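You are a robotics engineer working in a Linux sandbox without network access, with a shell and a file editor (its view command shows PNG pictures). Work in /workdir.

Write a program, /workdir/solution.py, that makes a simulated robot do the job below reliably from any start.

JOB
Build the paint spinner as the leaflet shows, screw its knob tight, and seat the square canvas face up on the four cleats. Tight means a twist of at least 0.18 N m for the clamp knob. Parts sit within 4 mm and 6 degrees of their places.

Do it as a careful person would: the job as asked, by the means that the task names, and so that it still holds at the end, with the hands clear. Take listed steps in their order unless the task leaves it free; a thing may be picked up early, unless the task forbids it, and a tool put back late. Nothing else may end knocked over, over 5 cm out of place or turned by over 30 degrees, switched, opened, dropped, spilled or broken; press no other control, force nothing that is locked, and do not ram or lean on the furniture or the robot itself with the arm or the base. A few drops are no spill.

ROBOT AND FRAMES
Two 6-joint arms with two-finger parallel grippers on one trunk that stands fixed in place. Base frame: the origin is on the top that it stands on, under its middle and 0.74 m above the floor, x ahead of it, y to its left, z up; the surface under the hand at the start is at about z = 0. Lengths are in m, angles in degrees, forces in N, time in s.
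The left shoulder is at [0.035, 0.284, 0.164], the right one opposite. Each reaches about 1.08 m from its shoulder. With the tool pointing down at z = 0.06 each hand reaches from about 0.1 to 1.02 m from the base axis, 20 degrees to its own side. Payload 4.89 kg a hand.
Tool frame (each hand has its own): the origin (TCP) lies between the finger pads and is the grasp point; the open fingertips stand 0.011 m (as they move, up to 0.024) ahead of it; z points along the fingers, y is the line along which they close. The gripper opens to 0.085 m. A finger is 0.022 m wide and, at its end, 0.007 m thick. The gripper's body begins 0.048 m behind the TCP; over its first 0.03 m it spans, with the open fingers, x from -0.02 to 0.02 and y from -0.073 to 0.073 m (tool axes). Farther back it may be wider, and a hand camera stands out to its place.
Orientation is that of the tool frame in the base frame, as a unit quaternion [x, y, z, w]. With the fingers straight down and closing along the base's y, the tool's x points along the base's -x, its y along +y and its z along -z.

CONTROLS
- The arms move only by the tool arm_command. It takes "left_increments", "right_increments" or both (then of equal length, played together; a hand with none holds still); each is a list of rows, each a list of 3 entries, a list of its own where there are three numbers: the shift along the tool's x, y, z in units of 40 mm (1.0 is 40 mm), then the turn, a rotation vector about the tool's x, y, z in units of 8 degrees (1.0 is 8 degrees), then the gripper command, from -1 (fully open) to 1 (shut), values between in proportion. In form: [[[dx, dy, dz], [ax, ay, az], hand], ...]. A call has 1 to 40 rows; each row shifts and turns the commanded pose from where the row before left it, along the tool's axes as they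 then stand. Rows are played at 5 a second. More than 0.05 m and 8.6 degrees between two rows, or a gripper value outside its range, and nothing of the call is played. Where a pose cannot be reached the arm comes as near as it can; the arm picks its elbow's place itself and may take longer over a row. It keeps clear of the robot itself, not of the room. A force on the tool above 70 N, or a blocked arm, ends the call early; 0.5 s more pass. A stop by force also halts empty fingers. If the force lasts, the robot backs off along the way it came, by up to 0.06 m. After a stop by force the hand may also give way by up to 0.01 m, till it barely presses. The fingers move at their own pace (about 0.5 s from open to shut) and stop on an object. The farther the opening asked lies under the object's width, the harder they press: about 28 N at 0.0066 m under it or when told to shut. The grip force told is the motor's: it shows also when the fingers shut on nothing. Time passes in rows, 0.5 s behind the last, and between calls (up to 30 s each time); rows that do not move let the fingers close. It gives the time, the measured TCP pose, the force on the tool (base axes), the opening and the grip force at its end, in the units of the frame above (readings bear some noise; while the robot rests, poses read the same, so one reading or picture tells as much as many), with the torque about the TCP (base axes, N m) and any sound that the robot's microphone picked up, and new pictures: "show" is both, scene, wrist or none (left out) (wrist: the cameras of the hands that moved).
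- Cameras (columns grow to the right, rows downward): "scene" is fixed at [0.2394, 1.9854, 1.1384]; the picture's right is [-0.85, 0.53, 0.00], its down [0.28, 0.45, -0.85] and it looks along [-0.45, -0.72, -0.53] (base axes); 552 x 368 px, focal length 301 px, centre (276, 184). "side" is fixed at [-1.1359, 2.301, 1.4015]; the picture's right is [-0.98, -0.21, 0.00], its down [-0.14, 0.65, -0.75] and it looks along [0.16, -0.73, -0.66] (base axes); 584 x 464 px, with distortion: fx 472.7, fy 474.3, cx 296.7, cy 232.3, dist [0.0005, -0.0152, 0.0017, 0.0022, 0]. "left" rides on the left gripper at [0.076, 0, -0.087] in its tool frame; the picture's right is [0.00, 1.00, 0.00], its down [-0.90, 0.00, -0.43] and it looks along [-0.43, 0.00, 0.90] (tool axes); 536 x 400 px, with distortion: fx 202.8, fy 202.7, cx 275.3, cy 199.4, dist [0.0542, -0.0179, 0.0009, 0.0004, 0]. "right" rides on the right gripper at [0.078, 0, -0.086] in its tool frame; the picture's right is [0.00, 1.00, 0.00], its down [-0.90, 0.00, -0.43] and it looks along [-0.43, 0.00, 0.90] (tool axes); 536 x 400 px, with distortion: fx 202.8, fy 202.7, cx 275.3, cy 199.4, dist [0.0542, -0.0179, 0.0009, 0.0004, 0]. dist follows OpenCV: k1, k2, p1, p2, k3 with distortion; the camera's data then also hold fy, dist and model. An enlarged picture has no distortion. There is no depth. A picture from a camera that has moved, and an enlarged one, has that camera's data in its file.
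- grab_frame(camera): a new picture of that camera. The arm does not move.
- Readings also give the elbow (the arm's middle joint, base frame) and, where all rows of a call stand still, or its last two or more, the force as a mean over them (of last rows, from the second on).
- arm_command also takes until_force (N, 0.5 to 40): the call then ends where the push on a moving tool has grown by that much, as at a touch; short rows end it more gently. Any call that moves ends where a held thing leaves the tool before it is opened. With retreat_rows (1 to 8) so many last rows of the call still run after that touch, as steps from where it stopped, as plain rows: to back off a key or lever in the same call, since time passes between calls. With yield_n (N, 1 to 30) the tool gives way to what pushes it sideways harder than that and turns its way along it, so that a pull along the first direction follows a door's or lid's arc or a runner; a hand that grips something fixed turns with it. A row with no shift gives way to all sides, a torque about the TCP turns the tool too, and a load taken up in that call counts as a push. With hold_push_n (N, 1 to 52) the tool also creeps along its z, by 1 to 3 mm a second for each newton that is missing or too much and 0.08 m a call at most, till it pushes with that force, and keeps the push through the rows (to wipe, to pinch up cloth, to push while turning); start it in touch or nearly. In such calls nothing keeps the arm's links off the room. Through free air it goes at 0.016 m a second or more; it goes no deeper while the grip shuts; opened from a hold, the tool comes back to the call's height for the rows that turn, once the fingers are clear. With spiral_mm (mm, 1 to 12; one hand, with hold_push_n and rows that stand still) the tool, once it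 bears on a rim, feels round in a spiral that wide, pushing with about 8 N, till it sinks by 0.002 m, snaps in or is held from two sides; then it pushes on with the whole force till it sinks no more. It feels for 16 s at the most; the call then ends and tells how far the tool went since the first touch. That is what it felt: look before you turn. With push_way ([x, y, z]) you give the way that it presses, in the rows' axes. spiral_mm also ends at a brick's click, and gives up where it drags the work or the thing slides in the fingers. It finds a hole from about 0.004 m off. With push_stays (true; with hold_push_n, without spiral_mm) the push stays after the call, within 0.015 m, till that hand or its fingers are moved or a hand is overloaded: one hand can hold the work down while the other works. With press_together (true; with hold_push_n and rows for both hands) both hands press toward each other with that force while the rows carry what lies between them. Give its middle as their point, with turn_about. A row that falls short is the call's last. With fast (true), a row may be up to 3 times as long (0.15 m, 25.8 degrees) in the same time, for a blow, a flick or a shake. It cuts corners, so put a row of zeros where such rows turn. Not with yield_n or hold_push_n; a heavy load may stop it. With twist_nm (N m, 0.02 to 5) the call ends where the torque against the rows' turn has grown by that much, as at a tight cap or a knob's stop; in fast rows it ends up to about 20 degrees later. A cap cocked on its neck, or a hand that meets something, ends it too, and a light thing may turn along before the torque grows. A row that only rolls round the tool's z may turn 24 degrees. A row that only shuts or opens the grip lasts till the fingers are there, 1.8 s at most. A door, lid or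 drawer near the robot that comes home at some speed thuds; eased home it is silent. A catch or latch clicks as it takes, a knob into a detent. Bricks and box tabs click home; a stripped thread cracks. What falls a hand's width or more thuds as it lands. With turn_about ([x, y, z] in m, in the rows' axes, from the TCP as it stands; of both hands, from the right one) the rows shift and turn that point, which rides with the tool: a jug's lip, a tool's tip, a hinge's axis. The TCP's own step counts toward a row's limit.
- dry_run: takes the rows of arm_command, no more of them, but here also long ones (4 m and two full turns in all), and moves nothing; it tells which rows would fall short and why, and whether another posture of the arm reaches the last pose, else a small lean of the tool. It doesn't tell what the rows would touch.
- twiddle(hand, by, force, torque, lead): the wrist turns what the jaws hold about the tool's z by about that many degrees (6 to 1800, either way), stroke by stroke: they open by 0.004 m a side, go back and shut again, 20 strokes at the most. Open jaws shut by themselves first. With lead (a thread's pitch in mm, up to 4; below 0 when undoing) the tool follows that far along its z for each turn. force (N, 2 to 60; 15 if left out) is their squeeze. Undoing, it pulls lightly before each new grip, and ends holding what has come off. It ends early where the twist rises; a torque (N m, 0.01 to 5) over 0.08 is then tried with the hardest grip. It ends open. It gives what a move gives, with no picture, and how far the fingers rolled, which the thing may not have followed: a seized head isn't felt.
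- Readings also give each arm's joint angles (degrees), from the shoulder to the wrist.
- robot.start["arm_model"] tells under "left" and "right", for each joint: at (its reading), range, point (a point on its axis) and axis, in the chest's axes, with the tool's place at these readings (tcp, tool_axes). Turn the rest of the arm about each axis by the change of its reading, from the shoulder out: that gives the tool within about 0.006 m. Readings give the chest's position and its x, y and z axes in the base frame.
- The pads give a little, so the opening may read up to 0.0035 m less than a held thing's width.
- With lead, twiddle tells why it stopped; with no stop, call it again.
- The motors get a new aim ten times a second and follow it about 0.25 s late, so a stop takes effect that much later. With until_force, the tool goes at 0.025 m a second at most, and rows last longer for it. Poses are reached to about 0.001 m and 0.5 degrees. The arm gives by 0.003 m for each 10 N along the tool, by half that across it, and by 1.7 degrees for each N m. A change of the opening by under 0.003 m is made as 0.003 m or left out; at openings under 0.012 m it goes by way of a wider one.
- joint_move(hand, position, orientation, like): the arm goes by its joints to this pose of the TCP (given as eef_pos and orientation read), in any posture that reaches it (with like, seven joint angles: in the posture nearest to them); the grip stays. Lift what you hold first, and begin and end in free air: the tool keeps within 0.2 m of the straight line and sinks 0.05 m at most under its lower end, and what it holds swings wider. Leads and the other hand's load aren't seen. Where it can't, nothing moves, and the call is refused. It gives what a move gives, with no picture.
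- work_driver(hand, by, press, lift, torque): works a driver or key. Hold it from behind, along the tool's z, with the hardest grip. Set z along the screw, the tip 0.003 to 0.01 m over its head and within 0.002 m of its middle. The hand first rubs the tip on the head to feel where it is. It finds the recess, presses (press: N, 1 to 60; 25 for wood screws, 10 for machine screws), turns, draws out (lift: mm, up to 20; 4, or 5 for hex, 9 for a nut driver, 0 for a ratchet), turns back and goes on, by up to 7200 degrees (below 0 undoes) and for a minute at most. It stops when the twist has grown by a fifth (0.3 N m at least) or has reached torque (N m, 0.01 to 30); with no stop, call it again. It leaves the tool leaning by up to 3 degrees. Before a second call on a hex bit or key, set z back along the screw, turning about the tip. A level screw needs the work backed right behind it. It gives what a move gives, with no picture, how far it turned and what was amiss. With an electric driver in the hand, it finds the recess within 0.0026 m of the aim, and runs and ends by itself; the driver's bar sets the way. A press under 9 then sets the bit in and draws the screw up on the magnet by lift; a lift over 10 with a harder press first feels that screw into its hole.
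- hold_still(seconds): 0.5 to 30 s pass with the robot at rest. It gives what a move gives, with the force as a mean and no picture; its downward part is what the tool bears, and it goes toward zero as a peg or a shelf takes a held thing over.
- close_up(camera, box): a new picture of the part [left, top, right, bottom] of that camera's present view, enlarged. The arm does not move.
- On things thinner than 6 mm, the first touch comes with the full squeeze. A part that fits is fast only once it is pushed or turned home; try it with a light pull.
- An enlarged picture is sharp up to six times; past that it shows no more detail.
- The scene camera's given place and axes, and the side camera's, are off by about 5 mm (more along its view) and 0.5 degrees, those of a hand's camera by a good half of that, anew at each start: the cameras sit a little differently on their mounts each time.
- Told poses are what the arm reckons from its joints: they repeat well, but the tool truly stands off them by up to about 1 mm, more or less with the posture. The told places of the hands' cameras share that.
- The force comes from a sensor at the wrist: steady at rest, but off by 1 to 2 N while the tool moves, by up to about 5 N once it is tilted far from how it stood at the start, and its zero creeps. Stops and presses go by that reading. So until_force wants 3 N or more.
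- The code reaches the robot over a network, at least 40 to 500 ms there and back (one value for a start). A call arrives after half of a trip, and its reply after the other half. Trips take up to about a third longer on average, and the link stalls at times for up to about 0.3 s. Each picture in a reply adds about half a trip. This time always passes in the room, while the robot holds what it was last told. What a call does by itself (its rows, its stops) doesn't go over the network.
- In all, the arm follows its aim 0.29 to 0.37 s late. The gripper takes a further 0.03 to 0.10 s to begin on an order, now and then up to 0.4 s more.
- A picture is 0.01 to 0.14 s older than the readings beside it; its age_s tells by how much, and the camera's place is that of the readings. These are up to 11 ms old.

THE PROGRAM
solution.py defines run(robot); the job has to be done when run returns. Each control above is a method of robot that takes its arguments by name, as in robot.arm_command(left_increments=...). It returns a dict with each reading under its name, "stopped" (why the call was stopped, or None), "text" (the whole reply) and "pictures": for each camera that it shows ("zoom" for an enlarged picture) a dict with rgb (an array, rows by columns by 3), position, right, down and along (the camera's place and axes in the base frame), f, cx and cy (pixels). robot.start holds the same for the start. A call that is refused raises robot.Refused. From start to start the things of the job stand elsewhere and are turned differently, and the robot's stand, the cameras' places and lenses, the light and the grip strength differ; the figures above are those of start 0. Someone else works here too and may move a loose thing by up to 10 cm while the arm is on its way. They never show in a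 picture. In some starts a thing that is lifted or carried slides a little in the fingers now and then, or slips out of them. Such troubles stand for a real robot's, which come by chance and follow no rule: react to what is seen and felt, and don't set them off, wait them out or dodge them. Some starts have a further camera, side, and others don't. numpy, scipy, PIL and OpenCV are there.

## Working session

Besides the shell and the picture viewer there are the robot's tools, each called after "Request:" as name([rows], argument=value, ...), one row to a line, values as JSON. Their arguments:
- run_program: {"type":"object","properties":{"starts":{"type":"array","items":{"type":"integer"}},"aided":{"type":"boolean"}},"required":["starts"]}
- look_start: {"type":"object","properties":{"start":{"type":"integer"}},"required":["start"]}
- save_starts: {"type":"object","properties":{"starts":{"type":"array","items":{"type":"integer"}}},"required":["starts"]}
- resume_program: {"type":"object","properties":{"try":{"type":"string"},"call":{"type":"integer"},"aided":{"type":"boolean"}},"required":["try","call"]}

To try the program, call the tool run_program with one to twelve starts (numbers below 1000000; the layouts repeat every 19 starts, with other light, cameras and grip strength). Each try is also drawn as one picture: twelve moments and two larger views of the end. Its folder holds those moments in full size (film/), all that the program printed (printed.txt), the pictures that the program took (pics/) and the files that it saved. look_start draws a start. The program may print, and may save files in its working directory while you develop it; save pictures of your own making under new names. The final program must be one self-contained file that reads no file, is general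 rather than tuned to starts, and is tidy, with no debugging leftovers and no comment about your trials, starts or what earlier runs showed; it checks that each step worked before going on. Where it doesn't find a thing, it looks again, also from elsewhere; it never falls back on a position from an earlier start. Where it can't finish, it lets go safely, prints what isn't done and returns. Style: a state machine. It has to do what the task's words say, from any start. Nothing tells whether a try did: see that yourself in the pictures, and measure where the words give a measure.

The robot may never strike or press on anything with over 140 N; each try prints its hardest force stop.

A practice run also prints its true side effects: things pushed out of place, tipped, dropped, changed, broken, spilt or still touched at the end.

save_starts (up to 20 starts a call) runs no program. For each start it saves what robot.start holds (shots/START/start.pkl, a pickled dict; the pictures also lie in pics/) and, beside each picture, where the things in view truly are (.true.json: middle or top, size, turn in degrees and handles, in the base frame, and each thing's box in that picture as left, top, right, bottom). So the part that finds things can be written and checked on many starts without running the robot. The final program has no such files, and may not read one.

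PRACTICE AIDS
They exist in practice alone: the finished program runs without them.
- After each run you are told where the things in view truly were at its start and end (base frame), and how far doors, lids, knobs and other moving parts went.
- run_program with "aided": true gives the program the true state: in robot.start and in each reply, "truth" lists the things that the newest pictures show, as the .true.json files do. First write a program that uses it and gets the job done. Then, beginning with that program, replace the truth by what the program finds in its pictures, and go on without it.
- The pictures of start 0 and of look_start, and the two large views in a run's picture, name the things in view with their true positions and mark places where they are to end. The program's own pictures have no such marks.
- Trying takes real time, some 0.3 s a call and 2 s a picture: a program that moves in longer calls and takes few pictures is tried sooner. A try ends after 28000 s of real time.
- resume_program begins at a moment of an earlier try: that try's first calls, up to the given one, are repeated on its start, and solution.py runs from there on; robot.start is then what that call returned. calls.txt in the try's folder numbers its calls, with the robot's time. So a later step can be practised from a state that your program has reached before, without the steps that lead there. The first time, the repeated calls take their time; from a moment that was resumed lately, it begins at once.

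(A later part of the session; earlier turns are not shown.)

```bash
cd /workdir; cat src/h_pilot.py
```

```text
# --------------------------------------------------------------------------------- moving and looking

class Pilot:
    """Brings the arms from place to place without touching anything."""

    def __init__(self, scene):
        self.scene = scene

    def choose_parks(self, arms):
        space = Space([self.scene.room, self.scene.mast, self.scene.leaflets])
        for arm in arms:
            self.scene.parks[arm] = [park for park in (Posture(arm, q) for q in PARKS)
                                     if park.is_clear(space) and space.gap(park.hand[:, :3], park.hand[:, 3]) > 0.02]

    def follow(self, routes):
        """Moves along the routes in turn; tells whether there were any."""
        def is_singular(step):
            return any(abs(posture.q[4]) < 10 for posture in step)

        for route in routes or ():
            for singular, steps in itertools.groupby(zip(route, route[1:]), is_singular):
                befores, afters = zip(*steps)
                self.pass_through(befores[:1] + (afters[-1:] if singular else afters), singular)
        return bool(routes)

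    def pass_through(self, postures, by_joints):
        """Where the robot balks, the arm backs off the way it came, and later routes keep away from there."""
        arm = postures[0].arm
        try:
            if by_joints:
                arm.swing_to(postures[-1].tool, postures[-1].q)
            else:
                arm.glide(*[posture.tool for posture in postures[1:]], step=0.045)
        except Balked:
            here = Posture(arm, arm.joints)
            passed = max(int(np.argmin([here.steps_to(posture) for posture in postures])) - 1, 0)
            self.scene.balks.append((postures[passed + 1], Posture.of(arm.other)))
            arm.glide(*[posture.tool for posture in postures[passed::-1][:3]])
            raise

    def routes(self, start, waiting, goal, then=(), make_room=True):
        """The route on which the other arm makes room and the route to the goal, or None."""
        router, other_router = Router(self.scene, goal.arm), Router(self.scene, goal.arm.other)
        parks = (park for park in [waiting] + self.scene.parks.get(goal.arm.other, []) * make_room
                 if all(router.has_room(posture, park) for posture in (goal, *then))
                 and (park is waiting or other_router.has_room(park, start)))
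        for park in itertools.islice(parks, 5):
            way = router.route(start, goal, park)
            aside = way and ([park] if park is waiting else other_router.route(waiting, park, start))
            if aside:
                return [aside, way]
        return None

    def go(self, goal, then=(), make_room=True):
        """Moves an arm to a posture, with room for those in `then`; tells whether there was a way."""
        return self.follow(self.routes(Posture.of(goal.arm), Posture.of(goal.arm.other), goal, then, make_room))

    def routes_for_both(self, *goals):
        """The routes on which both arms get to their postures, in whichever order there is a way, or None."""
        for earlier, later in itertools.permutations(goals):
            routes = self.routes(Posture.of(earlier.arm), Posture.of(later.arm), earlier)
            more = routes and self.routes(routes[0][-1], earlier, later, make_room=False)
            if more:
                return routes + more
        return None

    def park(self, arm):
        return any(self.go(park, make_room=False) for park in self.scene.parks.get(arm, []))

    def make_way(self, arm, spheres, margin=0.0):
        """Takes this arm and its load away from these spheres; tells whether they are clear of them."""
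        def gap(posture):
            return sphere_gap(np.vstack([posture.spheres, router.load_spheres(posture)]), spheres) - margin

        router, here, other = Router(self.scene, arm), Posture.of(arm), Posture.of(arm.other)
        if gap(here) > 0:
            return True
        nearby = [here.shifted(0.2 * heading(azimuth) + 0.03 * UP) for azimuth in range(0, 360, 30) if arm.load]
        places = [place for place in nearby if place and min(router.slacks(place, other)) > 0]
        places += sorted(self.scene.parks[arm], key=gap, reverse=True)[:6]
        return any(self.go(place, make_room=False) for place in places if gap(place) > 0)

    def take_post(self, post):
        """Goes to where an empty hand has a free view of the spinner; tells whether it got there."""
        return not post.arm.load and self.go(post) and self.make_way(post.arm.other, post.sight(self.scene.top, 0.08))

    def travel(self, goal, *then):
        if not (self.go(goal, then) or self.park(goal.arm) and self.go(goal, then)):
            raise Trouble(f"there is no free way for the {goal.arm.name} arm")

    def visit(self, arm, tool):
        """Goes to a place to look from, if there is room for it."""
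        posture = Router(self.scene, arm).viewpoint(tool)
        return bool(posture) and self.go(posture)


LOOKOUTS = ((0.47, 0.33, -12), (0.34, 0.33, -30), (0.27, 0.08, -25), (0.45, 0.08, -12))     # x, y, pitch
FURTHER_LOOKOUTS = ((0.52, 0.2, 5), (0.5, 0.5, 0), (0.36, 0.52, -15), (0.25, 0.2, -15), (0.52, -0.03, 5))
SPINDLE_VIEWS = ((0, (70, 0, 200)), (-100, (50, 70, 170)), (-100, (10, 0, 120)),    # yaw, the tip in the tool frame
                 (0, (20, 0, 60)), (100, (10, 0, 120)), (100, (50, -70, 170)))
CLEAT_PATCH = np.array([(9, y, z) for y in (-4, 0, 4) for z in (13.5, 15.5, 17.5)]) * MM      # low on its body


def is_borne_out(shape, value, least):
    """Whether a fit is good enough; less is asked of the hub, as the spacing of its lugs may differ."""
    return value > least * (0.78 if shape is HUB else 1)


class Lookout:
    """Keeps the scene up to date with the hand cameras."""

    def __init__(self, rig, scene, pilot):
        self.arms, self.scene, self.pilot = rig.arms, scene, pilot

    @staticmethod
    def overhead(arm):
        return pose((0.42, 0.38 * arm.model.side, 0.36), tool_down())

    def sweep(self, lookouts, height=0.34):
        """Wide views of the table from these places, and from their mirror images."""
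        views = []
        for arm in self.arms:
            if not arm.load:
                arm.jaws(FULL_OPENING)
            for x, y, pitch in lookouts:
                if self.pilot.visit(arm, pose((x, y * arm.model.side, height), tool_down(0, pitch))):
                    views.append(arm.camera.look_wide())
            self.pilot.visit(arm, self.overhead(arm))
        return views

    def calibrate(self, arm):
        """Finds how the camera truly sits, by looking at the spindle's tip from several sides."""
        foot, camera, seen = self.scene.foot, arm.camera, []
        tip = apply(foot.pose, SPINDLE_TIP.middle)
        for yaw, offset in SPINDLE_VIEWS:
            rotation = tool_down(yaw - 45 * arm.model.side)
            if self.pilot.visit(arm, pose(tip - rotation @ offset * MM, rotation)):
                view = camera.look_at(tip, 0.015)
                guess = search(view, SPINDLE_TIP, search(view, FOOT, [foot.pose], 0.018), 0.004)[0]
                fit = Fit([view], SPINDLE_TIP, guess, (0.003, 0.003, 0.003, 0, 0, 0))
                if fit.share > 0.25:
                    seen.append((view, view.project(apply(fit.pose, SPINDLE_TIP.middle))))
        height = apply(self.scene.resting(FOOT, np.eye(3), foot.middle), SPINDLE_TIP.middle)[2]

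        def misses(x):
            camera.correction = pose(x[3:6], turn(x[6:]))
            errors = [(view.project(x[:3]) - pixel) * view.pixel_size(x[:3]) / (0.12 * MM) for view, pixel in seen]
            return np.r_[np.ravel(errors), x[3:6] / (3 * MM), x[6:] / 0.25, (x[2] - height) / (0.3 * MM)]

        best = least_squares(misses, np.r_[tip, np.zeros(6)], x_scale=[MM] * 6 + [0.1] * 3).x
        if np.abs(misses(best)).max() > 6 or len(seen) < 4:
            camera.correction, foot.pose = np.eye(4), None
            raise Trouble(f"the {arm.name} camera's views of the spindle disagree")
        self.scene.place_spinner(pose(best[:3] - SPINDLE_TIP.middle))

    def inspect(self, arm, part):
        """Takes a close look at a loose part; where it is not found there, a wide one from higher up."""
        scene, before = self.scene, part.pose
        if part.shape is CANVAS and angle_between(before[:3, 1], UP) > 2.5:
            return self.inspect_fallen_canvas([arm])
        view = arm.camera.look_at(part.corners, 0.012)
        value, place = scene.examine(view, part.shape, part.middle, yaw_of(before), 0.01, scene.known(part))
        if is_borne_out(part.shape, value, 0.5 if tilt_of(before) < 45 else LIKELY):
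            part.pose = most_like(part.shape, place, before)
            return True
        self.pilot.visit(arm, shifted(arm.aim, 0.18 * UP))
        scene.find([arm.camera.look_wide()], [part])
        return False

    def inspect_fallen_canvas(self, arms):
        """Measures with these hands' cameras how the canvas lies; tells whether it showed."""
        canvas = self.scene.canvas
        views = [arm.camera.look_at(canvas.corners, 0.012) for arm in arms]
        screens = self.scene.known(canvas) + [view.fingers for view in views]
        fit = Fit(views, CANVAS, canvas.pose, (0.003, 0.003, 0.002, 2, 2, 2), screens, reach=4 * MM)
        canvas.pose = right_way_round(views, fit.pose, screens) if fit.share > 0.45 else None
        return fit.share > 0.45

    def inspect_standing_canvas(self):
        """Looks at the canvas from the side, as from above its face can't be told from its back."""
        canvas = self.scene.canvas
        for post in Planner(self.scene, None).viewpoints(canvas.middle, OVERLOOKS):
            if abs(unit(post.eye - canvas.middle) @ canvas.pose[:3, 2]) > 0.5 and self.pilot.go(post):
                self.inspect_fallen_canvas([post.arm])
                return

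    @staticmethod
    def gauge(arm, watcher):
        """Measures how the held part lies between the fingers, with the camera of the watching hand."""
        part, tool, own = arm.load, arm.tool, watcher is arm
        near = part.corners.clip(tool[:3, 3] - 0.09, tool[:3, 3] + 0.09) if own else part.corners
        screens = [fingers_at(tool, arm.width), Thing(WRIST, tool)] * (not own)
        pads = tool @ pose((0, 0, 0.015))
        slid = [pads @ pose(slide * MM * UP, turn((0, angle, 0))) @ inverse(pads) @ part.pose
                for slide in (0, 7, 14, 21) for angle in range(-32, 33, 4)]
        best = view = None
        for margin, reach, guesses in ((0.006, 0, [part.pose]), (0, 0.008, [part.pose]), (0.025, 0.02, slid)):
            view = watcher.camera.look_at(near, margin + 0.009 * (not own)) if margin else view
            for guess in search(view, part.shape, guesses, reach, screens, keep=3, level=not own) if reach else guesses:
                fit = Fit([view], part.shape, guess, (0.002, 0.001, 0.002, 1, 3, 1), screens, axes=tool[:3, :3])
                best = fit if best is None or fit.share > best.share + 0.05 else best
            if reach and best.share > 0.55:
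                break
        if not is_borne_out(part.shape, best.share, 0.35):
            raise Trouble(f"the {part.name} does not lie in the fingers as it should")
        part.pose = right_way_round([view], best.pose, screens) if part.shape is CANVAS and not own else best.pose
        arm.grip = inverse(tool) @ part.pose

    def peek(self, arm, group, radius):
        """A view of the spinner's middle, from a little aside if the hand or its load would hide the group."""
        def shown(tool):
            eye = apply(tool, arm.camera.mount[:3, 3])
            outline = group.outline(apply(inverse(spinner), eye))[0]
            outline = apply(spinner, outline[np.hypot(*outline.T[:2]) < radius + MM])
            screens = fingers_at(tool, arm.width), Thing(arm.load.shape, tool @ arm.grip)
            return 1 - np.any([screen.hides(outline, eye) for screen in screens], axis=0).mean()

        spinner, here = self.scene.spinner, arm.aim
        ring = apply(spinner, [radius * heading(azimuth) + (group.middle[2] + z) * UP
                               for azimuth in range(0, 360, 45) for z in (-0.005, 0.025)])
        if arm.load and shown(here) < 0.33:
            asides = [shifted(here, 0.07 * heading(azimuth)) for azimuth in range(0, 360, 45)]
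            if any(self.pilot.visit(arm, aside) for aside in sorted(asides, key=shown)[:3:-1]):
                view = arm.camera.look_at(ring, 0.003)
                arm.glide(here)
                return view
        return arm.camera.look_at(ring, 0.003)

    def locate(self, arm, *screens):
        """Measures where the spinner stands and how it is turned; it is trouble if it has moved far."""
        scene = self.scene
        parts = [part for part in scene.seats if part not in (scene.foot, scene.bearing)] or list(scene.seats)
        group = Group([Thing(part.shape, scene.seats[part]) for part in parts])
        view = self.peek(arm, group, 0.12 if scene.covered else 0.03 if arm.load and scene.lower not in parts else 0.08)
        screens = scene.known(arm.load, *parts) + view.load + list(screens)

        def fit_within(reach, yaws):
            guesses = [scene.spinner @ upright((0, 0, 0), yaw) for yaw in (yaws if scene.hub in parts else [0])]
            guess = search(view, group, guesses, reach, screens)[0]
            return Fit([view], group, guess, (0.003, 0.003, 0, 0, 0, 3 * (scene.hub in parts)), screens)

        near = far = fit_within(0.006, range(-6, 7, 2))
        if near.share < 0.45:
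            far = fit_within(0.03, range(0, 360, 3))
        scene.lost = max(near.share, far.share) < 0.3
        if scene.lost:
            raise Trouble("the spinner is not where it was")
        if far.share > near.share + 0.1:
            scene.place_spinner(far.pose)
            raise Trouble("the spinner has moved or turned")
        scene.place_spinner(near.pose)

    def overlook(self, posts):
        """Gives the arm that has taken the first of these posts that can be taken."""
        for post in posts:
            if self.pilot.take_post(post):
                return post.arm
        raise Trouble("no hand finds a place from which to overlook the spinner")

    def missing_cleats(self):
        """The cleats that were built in but do not show in low views under the canvas."""
        scene, missing = self.scene, []
        unseen = [cleat for cleat in scene.cleats if cleat in scene.seats]
        for post in Planner(scene, None).viewpoints(scene.top, UNDERLOOKS):
            patches = {cleat: apply(upright(cleat.pose[:3, 3], azimuth_of(post.eye - cleat.middle)), CLEAT_PATCH)
                       for cleat in unseen}
            shown = [cleat for cleat in unseen if not any(thing.hides(patches[cleat], post.eye, 1.5 * MM).any()
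                                                          for thing in scene.known(cleat) + [scene.mast])]
            if shown and self.pilot.take_post(post):
                for cleat in shown:
                    view = post.arm.camera.look_at(patches[cleat], 0.03)
                    unseen.remove(cleat)
                    if sample(view.mask("red"), view.project(patches[cleat])[None]).mean() < 0.3:
                        missing.append(cleat)
        return missing

    def find_hole(self, arm, goal):
        """The goal of a cleat, moved to just where its hole shows; the hand steps aside if the cleat hides it."""
        place, here, screens = upright(np.r_[goal[:2, 3], self.scene.lower.pose[2, 3]]), arm.aim, [arm.load]
        for aside in (0, 0.025, -0.025):
            if not aside or self.pilot.visit(arm, shifted(here, aside * heading(azimuth_of(here[:3, 0])))):
                view = arm.camera.look_at(apply(place, HOLE.middle), 0.012)
                guess = search(view, HOLE, [place], 0.004, screens)[0]
                fit = Fit([view], HOLE, guess, (0.002, 0.002, 0, 0, 0, 0), screens)
                if fit.share > 0.4:
                    return shifted(goal, fit.pose[:3, 3] - place[:3, 3])
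        return goal

    def is_seated(self, arm, part, seat):
        """Whether the part shows down on its seat; its pose becomes the one at which it shows, or None."""
        shape, screens = part.shape, self.scene.known(part)
        guess = place = self.scene.spinner @ seat
        view = arm.camera.look_at(apply(place, shape.corners.clip(-0.08, 0.08)), 0.012)
        play = 0.002 if shape is CANVAS else 0.0005
        if shape is CANVAS:
            guess = search(view, shape, [place @ upright((0, 0, 0), yaw) for yaw in range(-45, 45)], 0.02, screens)[0]
        guesses = [shifted(guess, rise * MM * UP) for rise in (0, *range(-9 if shape is KNOB else 3, 30, 3))]
        guesses.append(search(view, shape, [guess], 0.004, screens)[0])
        fits = [Fit([view], shape, guess, (play, play, 0.002, 1, 1, 2), screens) for guess in guesses]
        fit = max(fits, key=lambda fit: fit.share + 0.08 * (fit is fits[0]) - 0.08 * (fit is fits[-1]))
        shown = is_borne_out(shape, fit.share, 0.45)
        part.pose = fit.pose if shown and shape is not CANVAS else None
        miss = apply(fit.pose, shape.middle) - apply(place, shape.middle)
        return shown and norm(miss[:2]) < 0.005 and miss[2] < 0.0045 and tilt_of(fit.pose) < 5
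```

```bash
cd /workdir; cat src/f_scene.py
```

```text
# ------------------------------------------------------------------------------------ finding things

RINGS, ARMS = (BEARING, WASHER, KNOB), (LOWER_ARM, UPPER_ARM)
LIKELY = 0.38                       # the least merit of a sighting
STRAY_CANVAS = (                    # its orientation and the height of its middle: flat, and else on an edge
    [(turn((0, 0, yaw)), height) for yaw in range(0, 90, 6) for height in (0.025, 0.11)],
    [(turn((0, 0, yaw)) @ turn((tilt, 0, 0)), 0.015 + 0.07 * np.sin(np.radians(tilt)))
     for yaw in range(0, 360, 10) for tilt in (25, 45, 68, 90)])


def level_grid(xs, ys, cell, z):
    x, y = np.meshgrid(np.arange(*xs, cell), np.arange(*ys, cell))
    return np.dstack([x, y, np.full_like(x, z)])


def ring_hints(view):
    """Places where a disc of about the size of the bearing, washer and knob has a hole."""
    cell, height = 1.25 * MM, 0.018
    rows, columns = view.rgb.shape[:2]
    seen = view.on_level([(0, 0), (columns, 0), (0, rows), (columns, rows)], height)
    low, high = np.maximum(seen.min(0), view.eye - 0.4), np.minimum(seen.max(0), view.eye + 0.4)
    grid = level_grid((low[0], high[0]), (low[1], high[1]), cell, height)
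    level = cv2.remap(view.rgb, np.float32(view.project(grid)), None, cv2.INTER_LINEAR, borderMode=cv2.BORDER_REPLICATE)
    runs = edge_directions(*contrast(level, 1.0))
    u, v = np.meshgrid(*[np.arange(-18, 19)] * 2)
    score = 1.0
    for radius, spread in ((16.3, 1.8), (5.5, 2.2)):
        band = np.exp(-((np.hypot(u, v) * cell / MM - radius) / spread) ** 2)
        kernel = band / band.sum() * np.exp(2j * np.arctan2(v, u))
        match = cv2.filter2D(runs[..., 0], -1, kernel.real) + cv2.filter2D(runs[..., 1], -1, kernel.imag)
        score = score * np.maximum(match, 0) ** (2 / 3 if radius > 10 else 1 / 3)
    peaks = (score == cv2.dilate(score, np.ones((21, 21)))) & (score > 0.2)
    return [(place, 0.0) for place in grid[peaks][np.argsort(-score[peaks])[:6]]]


def blob_hints(view, shape, mask):
    """Places and headings of the patches of a mask that are big enough to be this shape."""
    count, labels, stats, _ = cv2.connectedComponentsWithStats(cv2.morphologyEx(mask, cv2.MORPH_OPEN, np.ones((3, 3))))
    hints = []
    for label in np.flatnonzero(stats[1:, cv2.CC_STAT_AREA] > 60) + 1:
        places = view.on_level(np.argwhere(labels == label)[:, ::-1], 0.03 if shape.height > 0.03 else 0.018)
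        area = len(places) * view.pixel_size(places.mean(0)) ** 2
        if 0.2 < area / min(4 * shape.radius * shape.height, 2.5 * shape.radius ** 2):
            middle, sides, angle = cv2.minAreaRect(np.float32(places[:, :2]))
            hints.append((np.r_[middle, places[0, 2]], angle + 90 * (sides[0] < sides[1])))
    return hints


def bright_strips(view):
    """A mask of what is white, narrow, and brighter than what lies beside it."""
    blue = cv2.GaussianBlur(np.float32(view.rgb[..., 2]), (0, 0), 1)
    size = int(0.045 / view.pixel_size(view.on_level(view.centre, 0)))
    strips = (blue > 1.17 * cv2.morphologyEx(blue, cv2.MORPH_OPEN, np.ones((size, size)))) & (view.hsv[..., 2] > 0.6)
    return strips * view.mask("white")


def ways_to_lie(shape, yaw, uneven):
    """Lists of the orientations in which a part can rest, the likeliest list first."""
    def around(tilt, spins=(0,), step=10):
        return [turn((0, 0, a)) @ turn((0, tilt, 0)) @ turn((0, 0, b)) for a in range(0, 360, step) for b in spins]

    def along(*rolls):
        return [turn((0, 0, yaw + d)) @ turn((roll, 0, 0)) for roll in rolls for d in np.arange(-3, 3.1, 0.75)]

    standing = [turn((0, 0, a)) for a in np.arange(0, shape.symmetry or 1, 7.5)]
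    if shape is CLEAT:
        return [standing + around(80), around(139) + (around(62) + around(98)) * uneven]
    if shape is HUB:
        return [standing, around(60, (0, 30, 60)), around(90, (0, 30, 60)) + around(140, (0, 45))]
    if shape in ARMS:
        return [along(0), along(-90, 90)]
    if shape is CANVAS:
        return [along(90)]
    return [standing] + [around(16, step=45) + around(27, step=30)] * (uneven and shape is not FOOT)


def slid_along(view, shape, place, screens):
    """The likeliest poses along an arm's own line, where its row of holes fits in more than one way."""
    slid = [place @ pose((slide * MM, 0, 0)) for slide in range(-114, 115, 6)]
    return search(view, shape, sorted(slid, key=lambda other: norm(other - place)), 0.004, screens, keep=4)


def edge_up(place):
    """Of the four poses that the square canvas may be given, the one whose y points up most."""
    return max(quarter_turns(place), key=lambda turned: turned[2, 1])


def right_way_round(views, place, screens):
    """The pose of the canvas, turned over unless its frame shows at the back and not at the face."""
    def frame_shows(side):
        slants = {view: angle_between(view.eye - side[:3, 3], -side[:3, 2]) for view in views
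                  if view.inside(view.project(side[:3, 3]))}
        facing = [view for view in sorted(slants, key=slants.get)[:2] if slants[view] < 78]
        return Fit(facing, FRAME, side, (0.001, 0.001, 0.001, 0, 0, 0), screens).share if facing else 0.3

    return max(place, place @ TURNED_OVER, key=frame_shows)


class Scene:
    """What is known of the things on the table."""

    def __init__(self):
        self.board, self.leaflets, self.room = (Thing(shape) for shape in (BOARD, LEAFLETS, ROOM))
        self.mast = Thing(MAST, np.eye(4))
        self.parts = [Thing(shape) for shape in (FOOT, BEARING, HUB, LOWER_ARM, UPPER_ARM, WASHER, KNOB,
                                                 CLEAT, CLEAT, CLEAT, CLEAT, CANVAS)]
        self.foot, self.bearing, self.hub, self.lower, self.upper, self.washer, self.knob = self.parts[:7]
        self.cleats, self.canvas = self.parts[7:11], self.parts[11]
        self.spinner = None         # under the middle of the foot, with x along the lower arm
        self.lost = False           # whether the spinner has to be looked for anew
        self.strays = []            # cleats seen on the table while the canvas hides which ones are built in
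        self.parks = {}             # for each arm, the postures in which it can wait
        self.balks = []             # postures that the robot would not take, each with that of the other arm
        self.seats = {self.foot: np.eye(4)}     # the parts that are built in, with their poses in the spinner

    @property
    def top(self):
        """The middle of the spinner at the height of its cleats."""
        return self.spinner[:3, 3] + 0.1 * UP

    @property
    def covered(self):
        """Whether the canvas is over the spinner."""
        return self.canvas.pose is not None and norm((self.canvas.pose - self.spinner)[:2, 3]) < 0.035

    @property
    def buried(self):
        """Whether the canvas lies on the spinner without being seated."""
        canvas = self.canvas
        return (canvas in self.known(*self.seats) and (is_face_up(canvas.pose) or is_face_down(canvas.pose))
                and canvas.corners[:, 2].max() > 0.075 and norm(canvas.middle - self.top) < 0.2)

    def find_board(self, views):
        grid = level_grid((0.0, 0.8), (-0.8, 0.8), 2.5 * MM, BOARD_SIZE[2])
        wood = np.uint8(sum(sample(view.mask("wood"), view.project(grid)) for view in views) > 0)
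        wood = cv2.morphologyEx(wood, cv2.MORPH_CLOSE, np.ones((3, 3)))
        wood = cv2.morphologyEx(wood, cv2.MORPH_OPEN, np.ones((9, 9)))
        best = (0, None)
        for yaw in np.arange(-20, 20.1, 1.0):
            outline = apply(upright((0, 0, 0), yaw), BOARD.solids[0].corners)[:, :2] / (2.5 * MM) + 200
            kernel = cv2.fillConvexPoly(np.zeros((401, 401), np.float32), cv2.convexHull(np.int32(outline.round())), 1)
            cover = cv2.filter2D(np.float32(wood), -1, kernel / kernel.sum(), borderType=cv2.BORDER_CONSTANT)
            if cover.max() > best[0]:
                best = cover.max(), upright(grid[cover > cover.max() - 0.002].mean(0) * (1, 1, 0), yaw)
        if best[0] < 0.6:
            raise Trouble("the board was not found")
        fit = Fit(views, BOARD, best[1], (0.02, 0.02, 0, 0, 0, 3), reach=12 * MM)
        self.board.pose = self.leaflets.pose = fit.pose
        self.room.pose = upright(fit.pose[:3, 3])

    def off_board(self, points):
        """How far each point lies outside the board's outline; it is negative inside."""
        return (np.abs(apply(inverse(self.board.pose), points)[..., :2]) - BOARD_SIZE[:2] / 2).max(-1)

    def off_foot(self, points):
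        """How far each point lies outside the foot's rim; it is negative inside."""
        middle = (np.inf, 0) if self.foot.pose is None else self.foot.pose[:2, 3]
        return np.linalg.norm(points[..., :2] - middle, axis=-1) - 0.0675

    def resting(self, shape, rotation, middle):
        """The pose of a part with its middle over this point, let down onto the table, the board or the foot."""
        place = pose(middle - rotation @ shape.middle, rotation)
        corners = apply(place, shape.corners)
        ground = BOARD_SIZE[2] * (self.off_board(corners) < 0)
        if shape is not FOOT:
            ground += np.interp(self.off_foot(corners), (-0.0375, 0), (0.019, 0.007), right=0)
        if shape is WASHER and norm((apply(self.board.pose, WASHER_STAND) - middle)[:2]) < 0.012:
            ground = WASHER_STAND[2]
        return shifted(place, UP * (ground - corners[:, 2]).max())

    def is_uneven(self, point, things):
        """Whether a part that lies here may lean on the board's edge, the foot, a peg or one of these things."""
        props = min(thing.distance([(*point[:2], 0.018)])[0] for thing in (Thing(PEGS, self.board.pose), *things))
        return bool(min(abs(self.off_board(point)), self.off_foot(point), props) < 0.022)

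    def is_over_table(self, point):
        return self.room.distance([(*point[:2], -0.04)])[0] < 0

    def open_to_view(self, view, point, screens):
        """Whether the point lies over the table, well within the view, and behind nothing."""
        return (view.inside(view.project(point), 12) and self.is_over_table(point)
                and not any(screen.hides([point], view.eye, -2 * MM)[0] for screen in screens)
                and not self.leaflets.hides([view.on_level(view.project(point), 0.0)], view.eye)[0])

    def examine(self, view, shape, place, yaw, reach, screens=()):
        """How well the shape, resting near this place, explains the view, and its pose there."""
        def fitted(guess):
            loose = 1.0 if tilt_of(guess) > 1 and shape is not CANVAS else 0.1
            fit = Fit([view], shape, guess, (0.003, 0.003, 0.002 * loose, 4 * loose, 4 * loose, 6), screens)
            return merit(view, shape, fit, screens), fit.pose

        best, doubt = (0.0, None), 0.55 if shape in ARMS else 0.92
        for rank, rotations in enumerate(ways_to_lie(shape, yaw, self.is_uneven(place, screens))):
            if best[0] > (0.9 if shape in RINGS else 0.62):
                break
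            guesses = []
            for rotation in rotations:
                height = apply(self.resting(shape, rotation, place), shape.middle)[2]
                guesses.append(self.resting(shape, rotation, view.on_level(view.project(place), height)))
            value, found = max(map(fitted, search(view, shape, guesses, reach, screens, keep=3)), key=first)
            if shape in ARMS:
                value, found = max((value, found), *map(fitted, slid_along(view, shape, found, screens)), key=first)
            best = max(best, (doubt ** rank * value, found), key=first)
        return best

    def sightings(self, view, shape):
        """The merits and poses of whatever looks like this shape in a wide view."""
        if shape in RINGS:
            hints = view.rings
        else:
            hints = blob_hints(view, shape, bright_strips(view) if shape is LOWER_ARM else view.mask(shape.colour))
        screens = [part for part in self.known() if part is self.canvas or part in self.seats]
        reach = 0.006 if shape in RINGS else 0.6 * shape.radius
        found = [self.examine(view, shape, place, yaw, reach, screens) for place, yaw in hints
                 if self.open_to_view(view, place, screens)]
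        return [sighting for sighting in found if sighting[0] > LIKELY]

    def find_canvas(self, views):
        """Looks for the canvas in its rack, and failing that wherever it may have fallen."""
        guess, best = self.board.pose @ RACK, (0.6, None)
        for view in views:
            if view.inside(view.project(apply(guess, CANVAS.middle))):
                fit = Fit([view], CANVAS, search(view, CANVAS, [guess], 0.04)[0], (0.003, 0.003, 0.001, 1, 2, 2))
                best = max(best, (merit(view, CANVAS, fit), fit.pose), key=first)
        self.canvas.pose = self.find_stray_canvas(views) if best[1] is None else best[1]

    def could_hold_canvas(self, place):
        """Whether a canvas so placed is over the table, outside the leaflets, and borne by table or spinner."""
        canvas = Thing(CANVAS, place)
        borne = canvas.corners[:, 2].min() < 0.035 or self.off_foot(canvas.middle) < 0.16
        return borne and self.is_over_table(canvas.middle) and self.leaflets.distance([canvas.middle])[0] > 0

    def find_stray_canvas(self, views):
        """The pose of the canvas lying, leaning or standing anywhere on the table, or None."""
        screens, leeway, best = self.known(self.canvas), (0.01, 0.01, 0.02, 8, 8, 5), (0.5, None)
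        for ways in STRAY_CANVAS:
            found = []
            for view, column, row in itertools.product(views, (0.15, 0.38, 0.62, 0.85), (0.2, 0.5, 0.8)):
                pixel = np.array([column, row]) * view.rgb.shape[1::-1]
                guesses = [pose(view.on_level(pixel, height) - way @ CANVAS.middle, way) for way, height in ways]
                for guess in search(view, CANVAS, guesses, 0.07, screens, keep=2):
                    fit = Fit([view], CANVAS, guess, leeway, screens, reach=9 * MM)
                    if self.could_hold_canvas(fit.pose):
                        found.append((merit(view, CANVAS, fit, screens), fit.pose))
            for value, place in sorted(found, key=first)[-8:]:
                seeing = [view for view in views if view.inside(view.project(apply(place, CANVAS.corners))).any()]
                if seeing:
                    fit = Fit(seeing, CANVAS, place, leeway, screens, reach=6 * MM)
                    best = max(best, (min(fit.share, value), fit.pose), key=first)
            if best[0] > 0.65:
                break
        return None if best[1] is None else edge_up(right_way_round(views, best[1], screens))

    def find(self, views, wanted):
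        """Gives the wanted parts the poses at which the views show them best, or None."""
        for part in wanted:
            part.pose = None
        if self.canvas in wanted:
            self.find_canvas(views)
        ranked = []
        for shape in {part.shape for part in wanted} - {CANVAS}:
            found = [(value, Thing(shape, place)) for view in views for value, place in self.sightings(view, shape)]
            for value, thing in found:
                agreeing = [v for v, other in found if other is not thing and norm(other.middle - thing.middle) < 0.012]
                ranked.append((value + 0.5 * max(agreeing + [0.7 * value]), thing))
        for value, thing in sorted(ranked, key=lambda pair: -pair[0]):
            others = self.known() + [Thing(BUSHES, self.board.pose)]
            taken = any(other.distance([thing.middle])[0] < 0.004 for other in others)
            waiting = [part for part in wanted if part.shape is thing.shape and part.pose is None]
            if waiting and not taken and (thing.shape not in RINGS or value > 0.9):
                waiting[0].pose = thing.pose

    def take_stock(self, views, held):
        """Looks for the spinner, if it is lost, and for all loose parts; tells whether all were found."""
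        if self.lost:
            for part in self.seats:
                part.pose = None
            self.find(views, [self.foot])
            self.lost = self.foot.pose is None
            if not self.lost:
                self.spinner = upright(self.foot.pose[:3, 3], yaw_of(self.spinner))
            self.place_spinner(self.spinner)
        self.find(views, [part for part in self.parts if part not in self.seats and part not in held])
        self.strays = [Thing(CLEAT, place) for view in views if self.buried for _, place in self.sightings(view, CLEAT)]
        return len(self.known()) == len(self.parts) and not self.lost

    def spare_places(self, part, attitude, choice=1):
        """Poses in which the part, in this attitude, can be laid down at so many of the board's freest spots."""
        spots = apply(self.board.pose, level_grid((-0.11, 0.06), (-0.34, 0.35), 0.02, 0.03).reshape(-1, 3))
        skins = [apply(thing.pose, thing.shape.skin) for thing in self.known(part) + self.strays]
        others = np.vstack([apply(self.board.pose, PEGS.corners)] + skins)[:, :2]
        room = np.minimum(cdist(spots[:, :2], others).min(1), 0.12)
        spots = spots[np.argsort(0.1 * np.hypot(spots[:, 0] - 0.33, spots[:, 1]) - room)[:3 * choice:3]]
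        places = [self.resting(part.shape, turn((0, 0, yaw)) @ attitude, spot)
                  for spot in spots for yaw in range(0, 360, 20)]
        return [place for place in places if cdist(apply(place, part.shape.skin)[:, :2], others).min() > 0.01]

    def known(self, *but):
        return [part for part in self.parts if part.pose is not None and part not in but]

    def obstacles(self, *but):
        fixtures = (self.room, self.mast, self.board, self.leaflets)
        return [thing for thing in fixtures if thing.pose is not None] + self.known(*but)

    def freest_yaw(self):
        """How to turn the cross so that it hangs least over the parts that are still to be fetched."""
        def crowding(yaw, parts):
            ends = np.array([self.spinner[:3, 3] + r * heading(yaw) for r in (-0.12, -0.08, 0.08, 0.12)])
            gaps = [cdist(ends[:, :2], apply(part.pose, part.shape.skin)[:, :2]).min() for part in parts]
            return sum(np.exp(-gap / 0.025) for gap in gaps)

        def cost(yaw):
            return (abs(wrap(yaw - 45, 90)) / 2000 + crowding(yaw, self.known(*earlier))
                    + crowding(yaw + 90, self.known(self.upper, *earlier)))

        earlier = (self.hub, self.lower, *self.seats)
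        return min(range(0, 180, 5), key=cost)

    def build_in(self, part, seat):
        self.seats[part], part.pose = seat, self.spinner @ seat

    def place_spinner(self, place):
        self.spinner = place
        for part, seat in self.seats.items():
            part.pose = place @ seat
```

```bash
cd /workdir; grep -n "^class \|^def \|    def " src/g_plan.py; sed -n '/^class Grasp/,/    def stations/p' src/g_plan.py | head -190
```

```text
22:class Space:
25:    def __init__(self, things):
32:    def gap(self, points, radii=0.0):
43:def sphere_gap(a, b):
47:def hand_points(tool, opening):
51:class Posture:
54:    def __init__(self, arm, q):
62:    def at(arm, tool, branch=1):
68:    def of(arm):
71:    def shifted(self, by):
74:    def room(self, space):
82:    def base_slack(self):
86:    def lifted(self, height):
92:    def is_clear(self, space):
95:    def meets(self, other, margin=0.024):
99:    def eye(self):
102:    def sight(self, point, radius):
106:    def steps_to(self, other):
110:    def strain(self):
117:class Router:
122:    def __init__(self, scene, arm):
128:    def body(self, tool):
131:    def load_spheres(self, posture):
134:    def steps_from_balks(self, posture, other):
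137:    def slacks(self, posture, other):
148:    def has_room(self, posture, other):
152:    def viewpoint(self, tool):
157:    def stops(self, start, goal):
168:    def route(self, start, goal, other):
172:        def allows(posture):
179:        def leg(a, b):
205:class Hold(NamedTuple):
225:class Grasp(NamedTuple):
232:def grasp_at(point, closing, fingers, depth, width, cost, aside=0.0):
238:def corner_offset(pitch):
243:def grasps(part):
268:def pinches(part):
283:def lean_of(tool):
287:def lean_cost(tool):
292:def handiest(goals, tool):
298:class Reach(NamedTuple):
306:class Planner:
309:    def __init__(self, scene, part, shunned=()):
316:    def reach(self, arm, tool, back, openings, branch=1):
340:    def sees(self, reach, point):
344:    def pick(self, arm, grasp):
357:    def put(self, arm, grip, width, goals, rise, budget=np.inf):
375:    def viewpoints(self, point, stances):
387:    def overlooks(self):
390:    def beside(self, put):
395:    def watch_posts(self, put):
403:    def skew_cost(self, goal, tool):
408:    def transfer(self, choice, goals, rise, budget):
424:    def stations(self):
445:    def pair_postures(self, pair, tool, spread):
452:    def hoists(self, goals):
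454:        def has_access(tool):
458:        def is_free(tool):
class Grasp(NamedTuple):
    tool: np.ndarray                # in the part's frame
    width: float
    cost: float
    leeway: float = 0.003           # by how much the fingers may close otherwise than to the width


def grasp_at(point, closing, fingers, depth, width, cost, aside=0.0):
    """The grasp that has this point between the pads, `depth` behind the fingertips."""
    axes = np.column_stack([np.cross(closing, fingers), closing, fingers])
    return Grasp(pose(point - axes @ (aside, 0, fingertip_reach(width) - depth), axes), width, cost)


def corner_offset(pitch):
    """Leaning fingers hold a low thing so far off their middle, toward their lowest corner."""
    return -np.sign(pitch) * np.interp(abs(pitch), (0, 20, 30, 40), (0, 5, 5.5, 8.5))


def grasps(part):
    """The grasps in which a part keeps its pose as the fingers close."""
    if part.shape is CANVAS and is_face_down(part.pose):
        return [grasp_at(0.065 * bar + 0.005 * UP, side * bar, turn(pitch * bar) @ UP, 0, 0.02, 0)
                for bar in map(heading, range(0, 360, 90)) for side in (-1, 1) for pitch in (-45, -30, 30, 45)]
    if part.shape is CANVAS:
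        top = max((heading(a) for a in range(0, 360, 90)), key=lambda way: part.pose[2, :3] @ way)
        return [grasp_at(CANVAS.middle + 0.065 * top + along * np.cross(UP, top), side * UP,
                         turn((0, 0, lean)) @ -top, 0.009, 0.017, abs(lean) / 40 + 30 * abs(along))
                for lean in range(-45, 46, 15) for side in (-1, 1) for along in (0, -0.015, 0.015)]
    level = azimuth_of(np.cross(part.pose[2, :3], UP))
    azimuths = (-90, 90) if part.shape in ARMS else level + np.arange(0, 360, 15)
    found = []
    for hold, azimuth in itertools.product(HOLDS[part.shape], azimuths):
        for pitch in sorted({side * pitch for pitch in hold.pitches for side in (-1, 1)}):
            room, lean = hold.height - hold.lowest, np.radians(abs(pitch))
            aside = corner_offset(pitch) * (room < 10)
            depth = min((room - (11 - abs(aside)) * np.sin(lean)) / max(np.cos(lean), 0.01), hold.depth)
            if depth > 0:
                found.append(grasp_at(np.array([hold.along, 0, hold.height]) * MM, heading(azimuth),
                                      turn(pitch * heading(azimuth)) @ -UP, depth * MM, hold.width * MM,
                                      hold.cost + abs(pitch) / (15 if room < 10 else 60), aside * MM))
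    return found


def pinches(part):
    """Rough grasps from any side, close to the ground, good for moving a part out of a tight spot."""
    azimuths = yaw_of(part.pose) + np.arange(0, 360, 180 if part.shape in ARMS else 20)
    found = []
    for azimuth, pitch, roll in itertools.product(azimuths, range(-45, 46, 15), (0, -12, 12)):
        axes = turn(roll * heading(azimuth)) @ tool_down(azimuth, pitch)
        across = (part.corners - part.middle) @ axes[:, 1]
        grasp = grasp_at(part.middle + axes[:, 1] * (across.max() + across.min()) / 2, axes[:, 1], axes[:, 2], 0,
                         np.ptp(across), abs(roll) / 6 + 50 * np.ptp(across), corner_offset(pitch) * MM)
        lowest = min(fingers_at(grasp.tool, grasp.width + spare).corners[:, 2].min() for spare in (-0.015, 0.009))
        tool = shifted(grasp.tool, UP * (part.corners[:, 2].min() + 0.002 - lowest))
        found.append(grasp._replace(tool=inverse(part.pose) @ tool, leeway=grasp.width - 0.007))
    return [grasp for grasp in found if grasp.width < 0.075]


def lean_of(tool):
    return angle_between(tool[:3, 2], -UP)


def lean_cost(tool):
    lean = lean_of(tool)
    return lean / 25 + (lean / 45) ** 2


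def handiest(goals, tool):
    """Those goals of a part at which the hand, standing so in the part's frame, leans least."""
    steepness = -np.array(goals)[:, 2, :3] @ tool[:3, 2]
    return list(itertools.compress(goals, steepness > steepness.max() - 0.01))


class Reach(NamedTuple):
    """How a hand comes in to a pose: from `hover` straight to `there`, with its fingers so far apart."""
    cost: float
    there: Posture
    hover: Posture
    opening: float


class Planner:
    """Chooses the arm, the grasp and the postures with which to take a part to one of some goals."""

    def __init__(self, scene, part, shunned=()):
        self.scene, self.part, self.shunned = scene, part, shunned
        self.everything = Space(scene.obstacles(part))
        self.fixed = Space([scene.room, scene.board] + [thing for thing in scene.seats if thing is not part])
        self.loose = Space([scene.mast, scene.leaflets] + scene.known(part, *scene.seats))
        self.screens = [scene.mast, scene.leaflets] + scene.known(part, *scene.seats)

    def reach(self, arm, tool, back, openings, branch=1):
        postures = [Posture.at(arm, shifted(tool, k * back), branch) for k in (0, 1)]
        if not all(posture and posture.is_clear(self.everything) for posture in postures) or postures[1].base_slack < 0:
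            return None
        cost = max(p.strain for p in postures) + lean_cost(tool)
        cost += sum(3 for hand, old in self.shunned if hand is arm and is_near(old, tool, 0.04, 25))
        options = []
        for rank, opening in enumerate(openings):
            points = hand_points(tool, opening)
            gap = min(self.loose.gap(points + k * back) for k in (0, 0.3, 0.65, 1))
            if gap > 0.003 and min(self.fixed.gap(points + k * back) for k in (0, 0.5, 1)) > 0.001:
                options.append(Reach(cost + 0.7 * rank + 4 * max(1 - gap / 0.014, 0) ** 2, *postures, opening))
                if gap > 0.009:
                    break
        if not options:
            return None
        above = postures[1].shifted(0.07 * UP) or postures[1]
        for rank, park in enumerate(self.scene.parks[arm.other]):
            gap = min(sphere_gap(posture.spheres, park.spheres) for posture in (above, *postures))
            if gap > 0.024:
                best = min(options, key=lambda option: option.cost)
                return best._replace(cost=best.cost + 0.5 * (rank > 0) + (gap < 0.034))
        return None

    def sees(self, reach, point):
        return not any(screen.hides([point], reach.hover.eye, 0.008)
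                       for screen in self.screens if screen.distance([point])[0] > 0.009)

    def pick(self, arm, grasp):
        tool = self.part.pose @ grasp.tool
        if lean_of(tool) > 62 or not Posture.at(arm, tool) or self.fixed.gap(hand_points(tool, grasp.width)) < 0.3 * MM:
            return None
        tip = apply(tool, (0, 0, fingertip_reach(grasp.width)))
        rise = self.part.corners[:, 2].max() - tip[2] + 0.03
        openings = [min(grasp.width + spare, FULL_OPENING) for spare in (0.018, 0.009)]
        for way in [UP] + [-tool[:3, 2]] * (lean_of(tool) > 5):
            reach = self.reach(arm, tool, way * rise / max(way[2], 0.7), openings)
            if reach and abs(way @ tool[:3, 1]) < 0.12:
                return reach._replace(cost=reach.cost + grasp.cost + 5 * (not self.sees(reach, self.part.middle)))
        return None

    def put(self, arm, grip, width, goals, rise, budget=np.inf):
        """The best way to bring the part, held at `grip`, down onto one of the goals."""
        goals = handiest(goals, inverse(grip))
        tools = [goal @ inverse(grip) for goal in goals]
        level_canvas = self.part.shape is CANVAS and is_face_up(goals[0])
        branches = (1, -1) if level_canvas else (1,)
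        options = [(self.skew_cost(goal, tool), Posture.at(arm, tool, branch))
                   for goal, tool in zip(goals, tools) for branch in branches if self.skew_cost(goal, tool) < budget]
        best = None
        for skew, posture in sorted((o for o in options if o[1]), key=lambda o: round(o[0] + o[1].strain, 1)):
            if skew + posture.strain + lean_cost(posture.tool) + 0.1 > budget:
                break
            reach = self.reach(arm, posture.tool, rise * UP, [width + 0.01], posture.branch)
            if reach and skew + reach.cost < budget and (not level_canvas or self.watch_posts(reach)):
                budget = skew + reach.cost
                best = reach._replace(cost=budget)
        return best

    def viewpoints(self, point, stances):
        """Postures in which a hand's camera faces the point from these distances and pitches, the best first."""
        found = []
        for arm in self.scene.parks:
            router = Router(self.scene, arm)
            for (rank, (distance, pitch)), yaw in itertools.product(enumerate(stances), range(0, 360, 20)):
                posture = router.viewpoint(pose(point, tool_down(yaw, pitch)) @ pose((-0.042, 0, -distance)))
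                if posture:
                    found.append((0.5 * rank + posture.strain, posture))
        return [posture for _, posture in sorted(found, key=lambda option: option[0])]

    def overlooks(self):
        return self.viewpoints(self.scene.top, OVERLOOKS)

    def beside(self, put):
        """Where the hand that has put the canvas down draws back to, before it rises."""
        tool = put.there.tool @ pose(-SIDEWAYS_EXIT * UP)
        return self.reach(put.there.arm, tool, 0.04 * UP, [put.opening], put.there.branch)

    def watch_posts(self, put):
        """Where the other hand can watch while this one puts the canvas down."""
        away = self.beside(put)
        busy = away and np.vstack([posture.spheres for posture in (put.there, put.hover, away.there, away.hover)])
        return [post for post in self.overlooks if away and post.arm is not put.there.arm
                and sphere_gap(post.sight(self.scene.top, 0.07)[:-2], busy) > 0
                and sphere_gap(post.spheres, busy) > 0.03]

    def skew_cost(self, goal, tool):
        """A cleat is aimed best with the fingers closing along the cross's arm, which swings aside but cannot slide."""
        askew = abs(wrap(azimuth_of(goal[:3, 3] - self.scene.spinner[:3, 3]) - azimuth_of(tool[:3, 1]), 180))
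        return max(askew - 8, 0) / 15 if self.part.shape is CLEAT else 0.0

    def transfer(self, choice, goals, rise, budget):
        """The grasp of this choice and the two reaches that cost least, or None."""
        ends = [(grasp, handiest(goals, grasp.tool)[0] @ grasp.tool) for grasp in choice if goals]
        options = [(grasp.cost + lean_cost(self.part.pose @ grasp.tool) + lean_cost(end), grasp)
                   for grasp, end in ends if lean_of(end) < 92]
        best = None
        for least, grasp in sorted(options, key=lambda option: option[0]):
```

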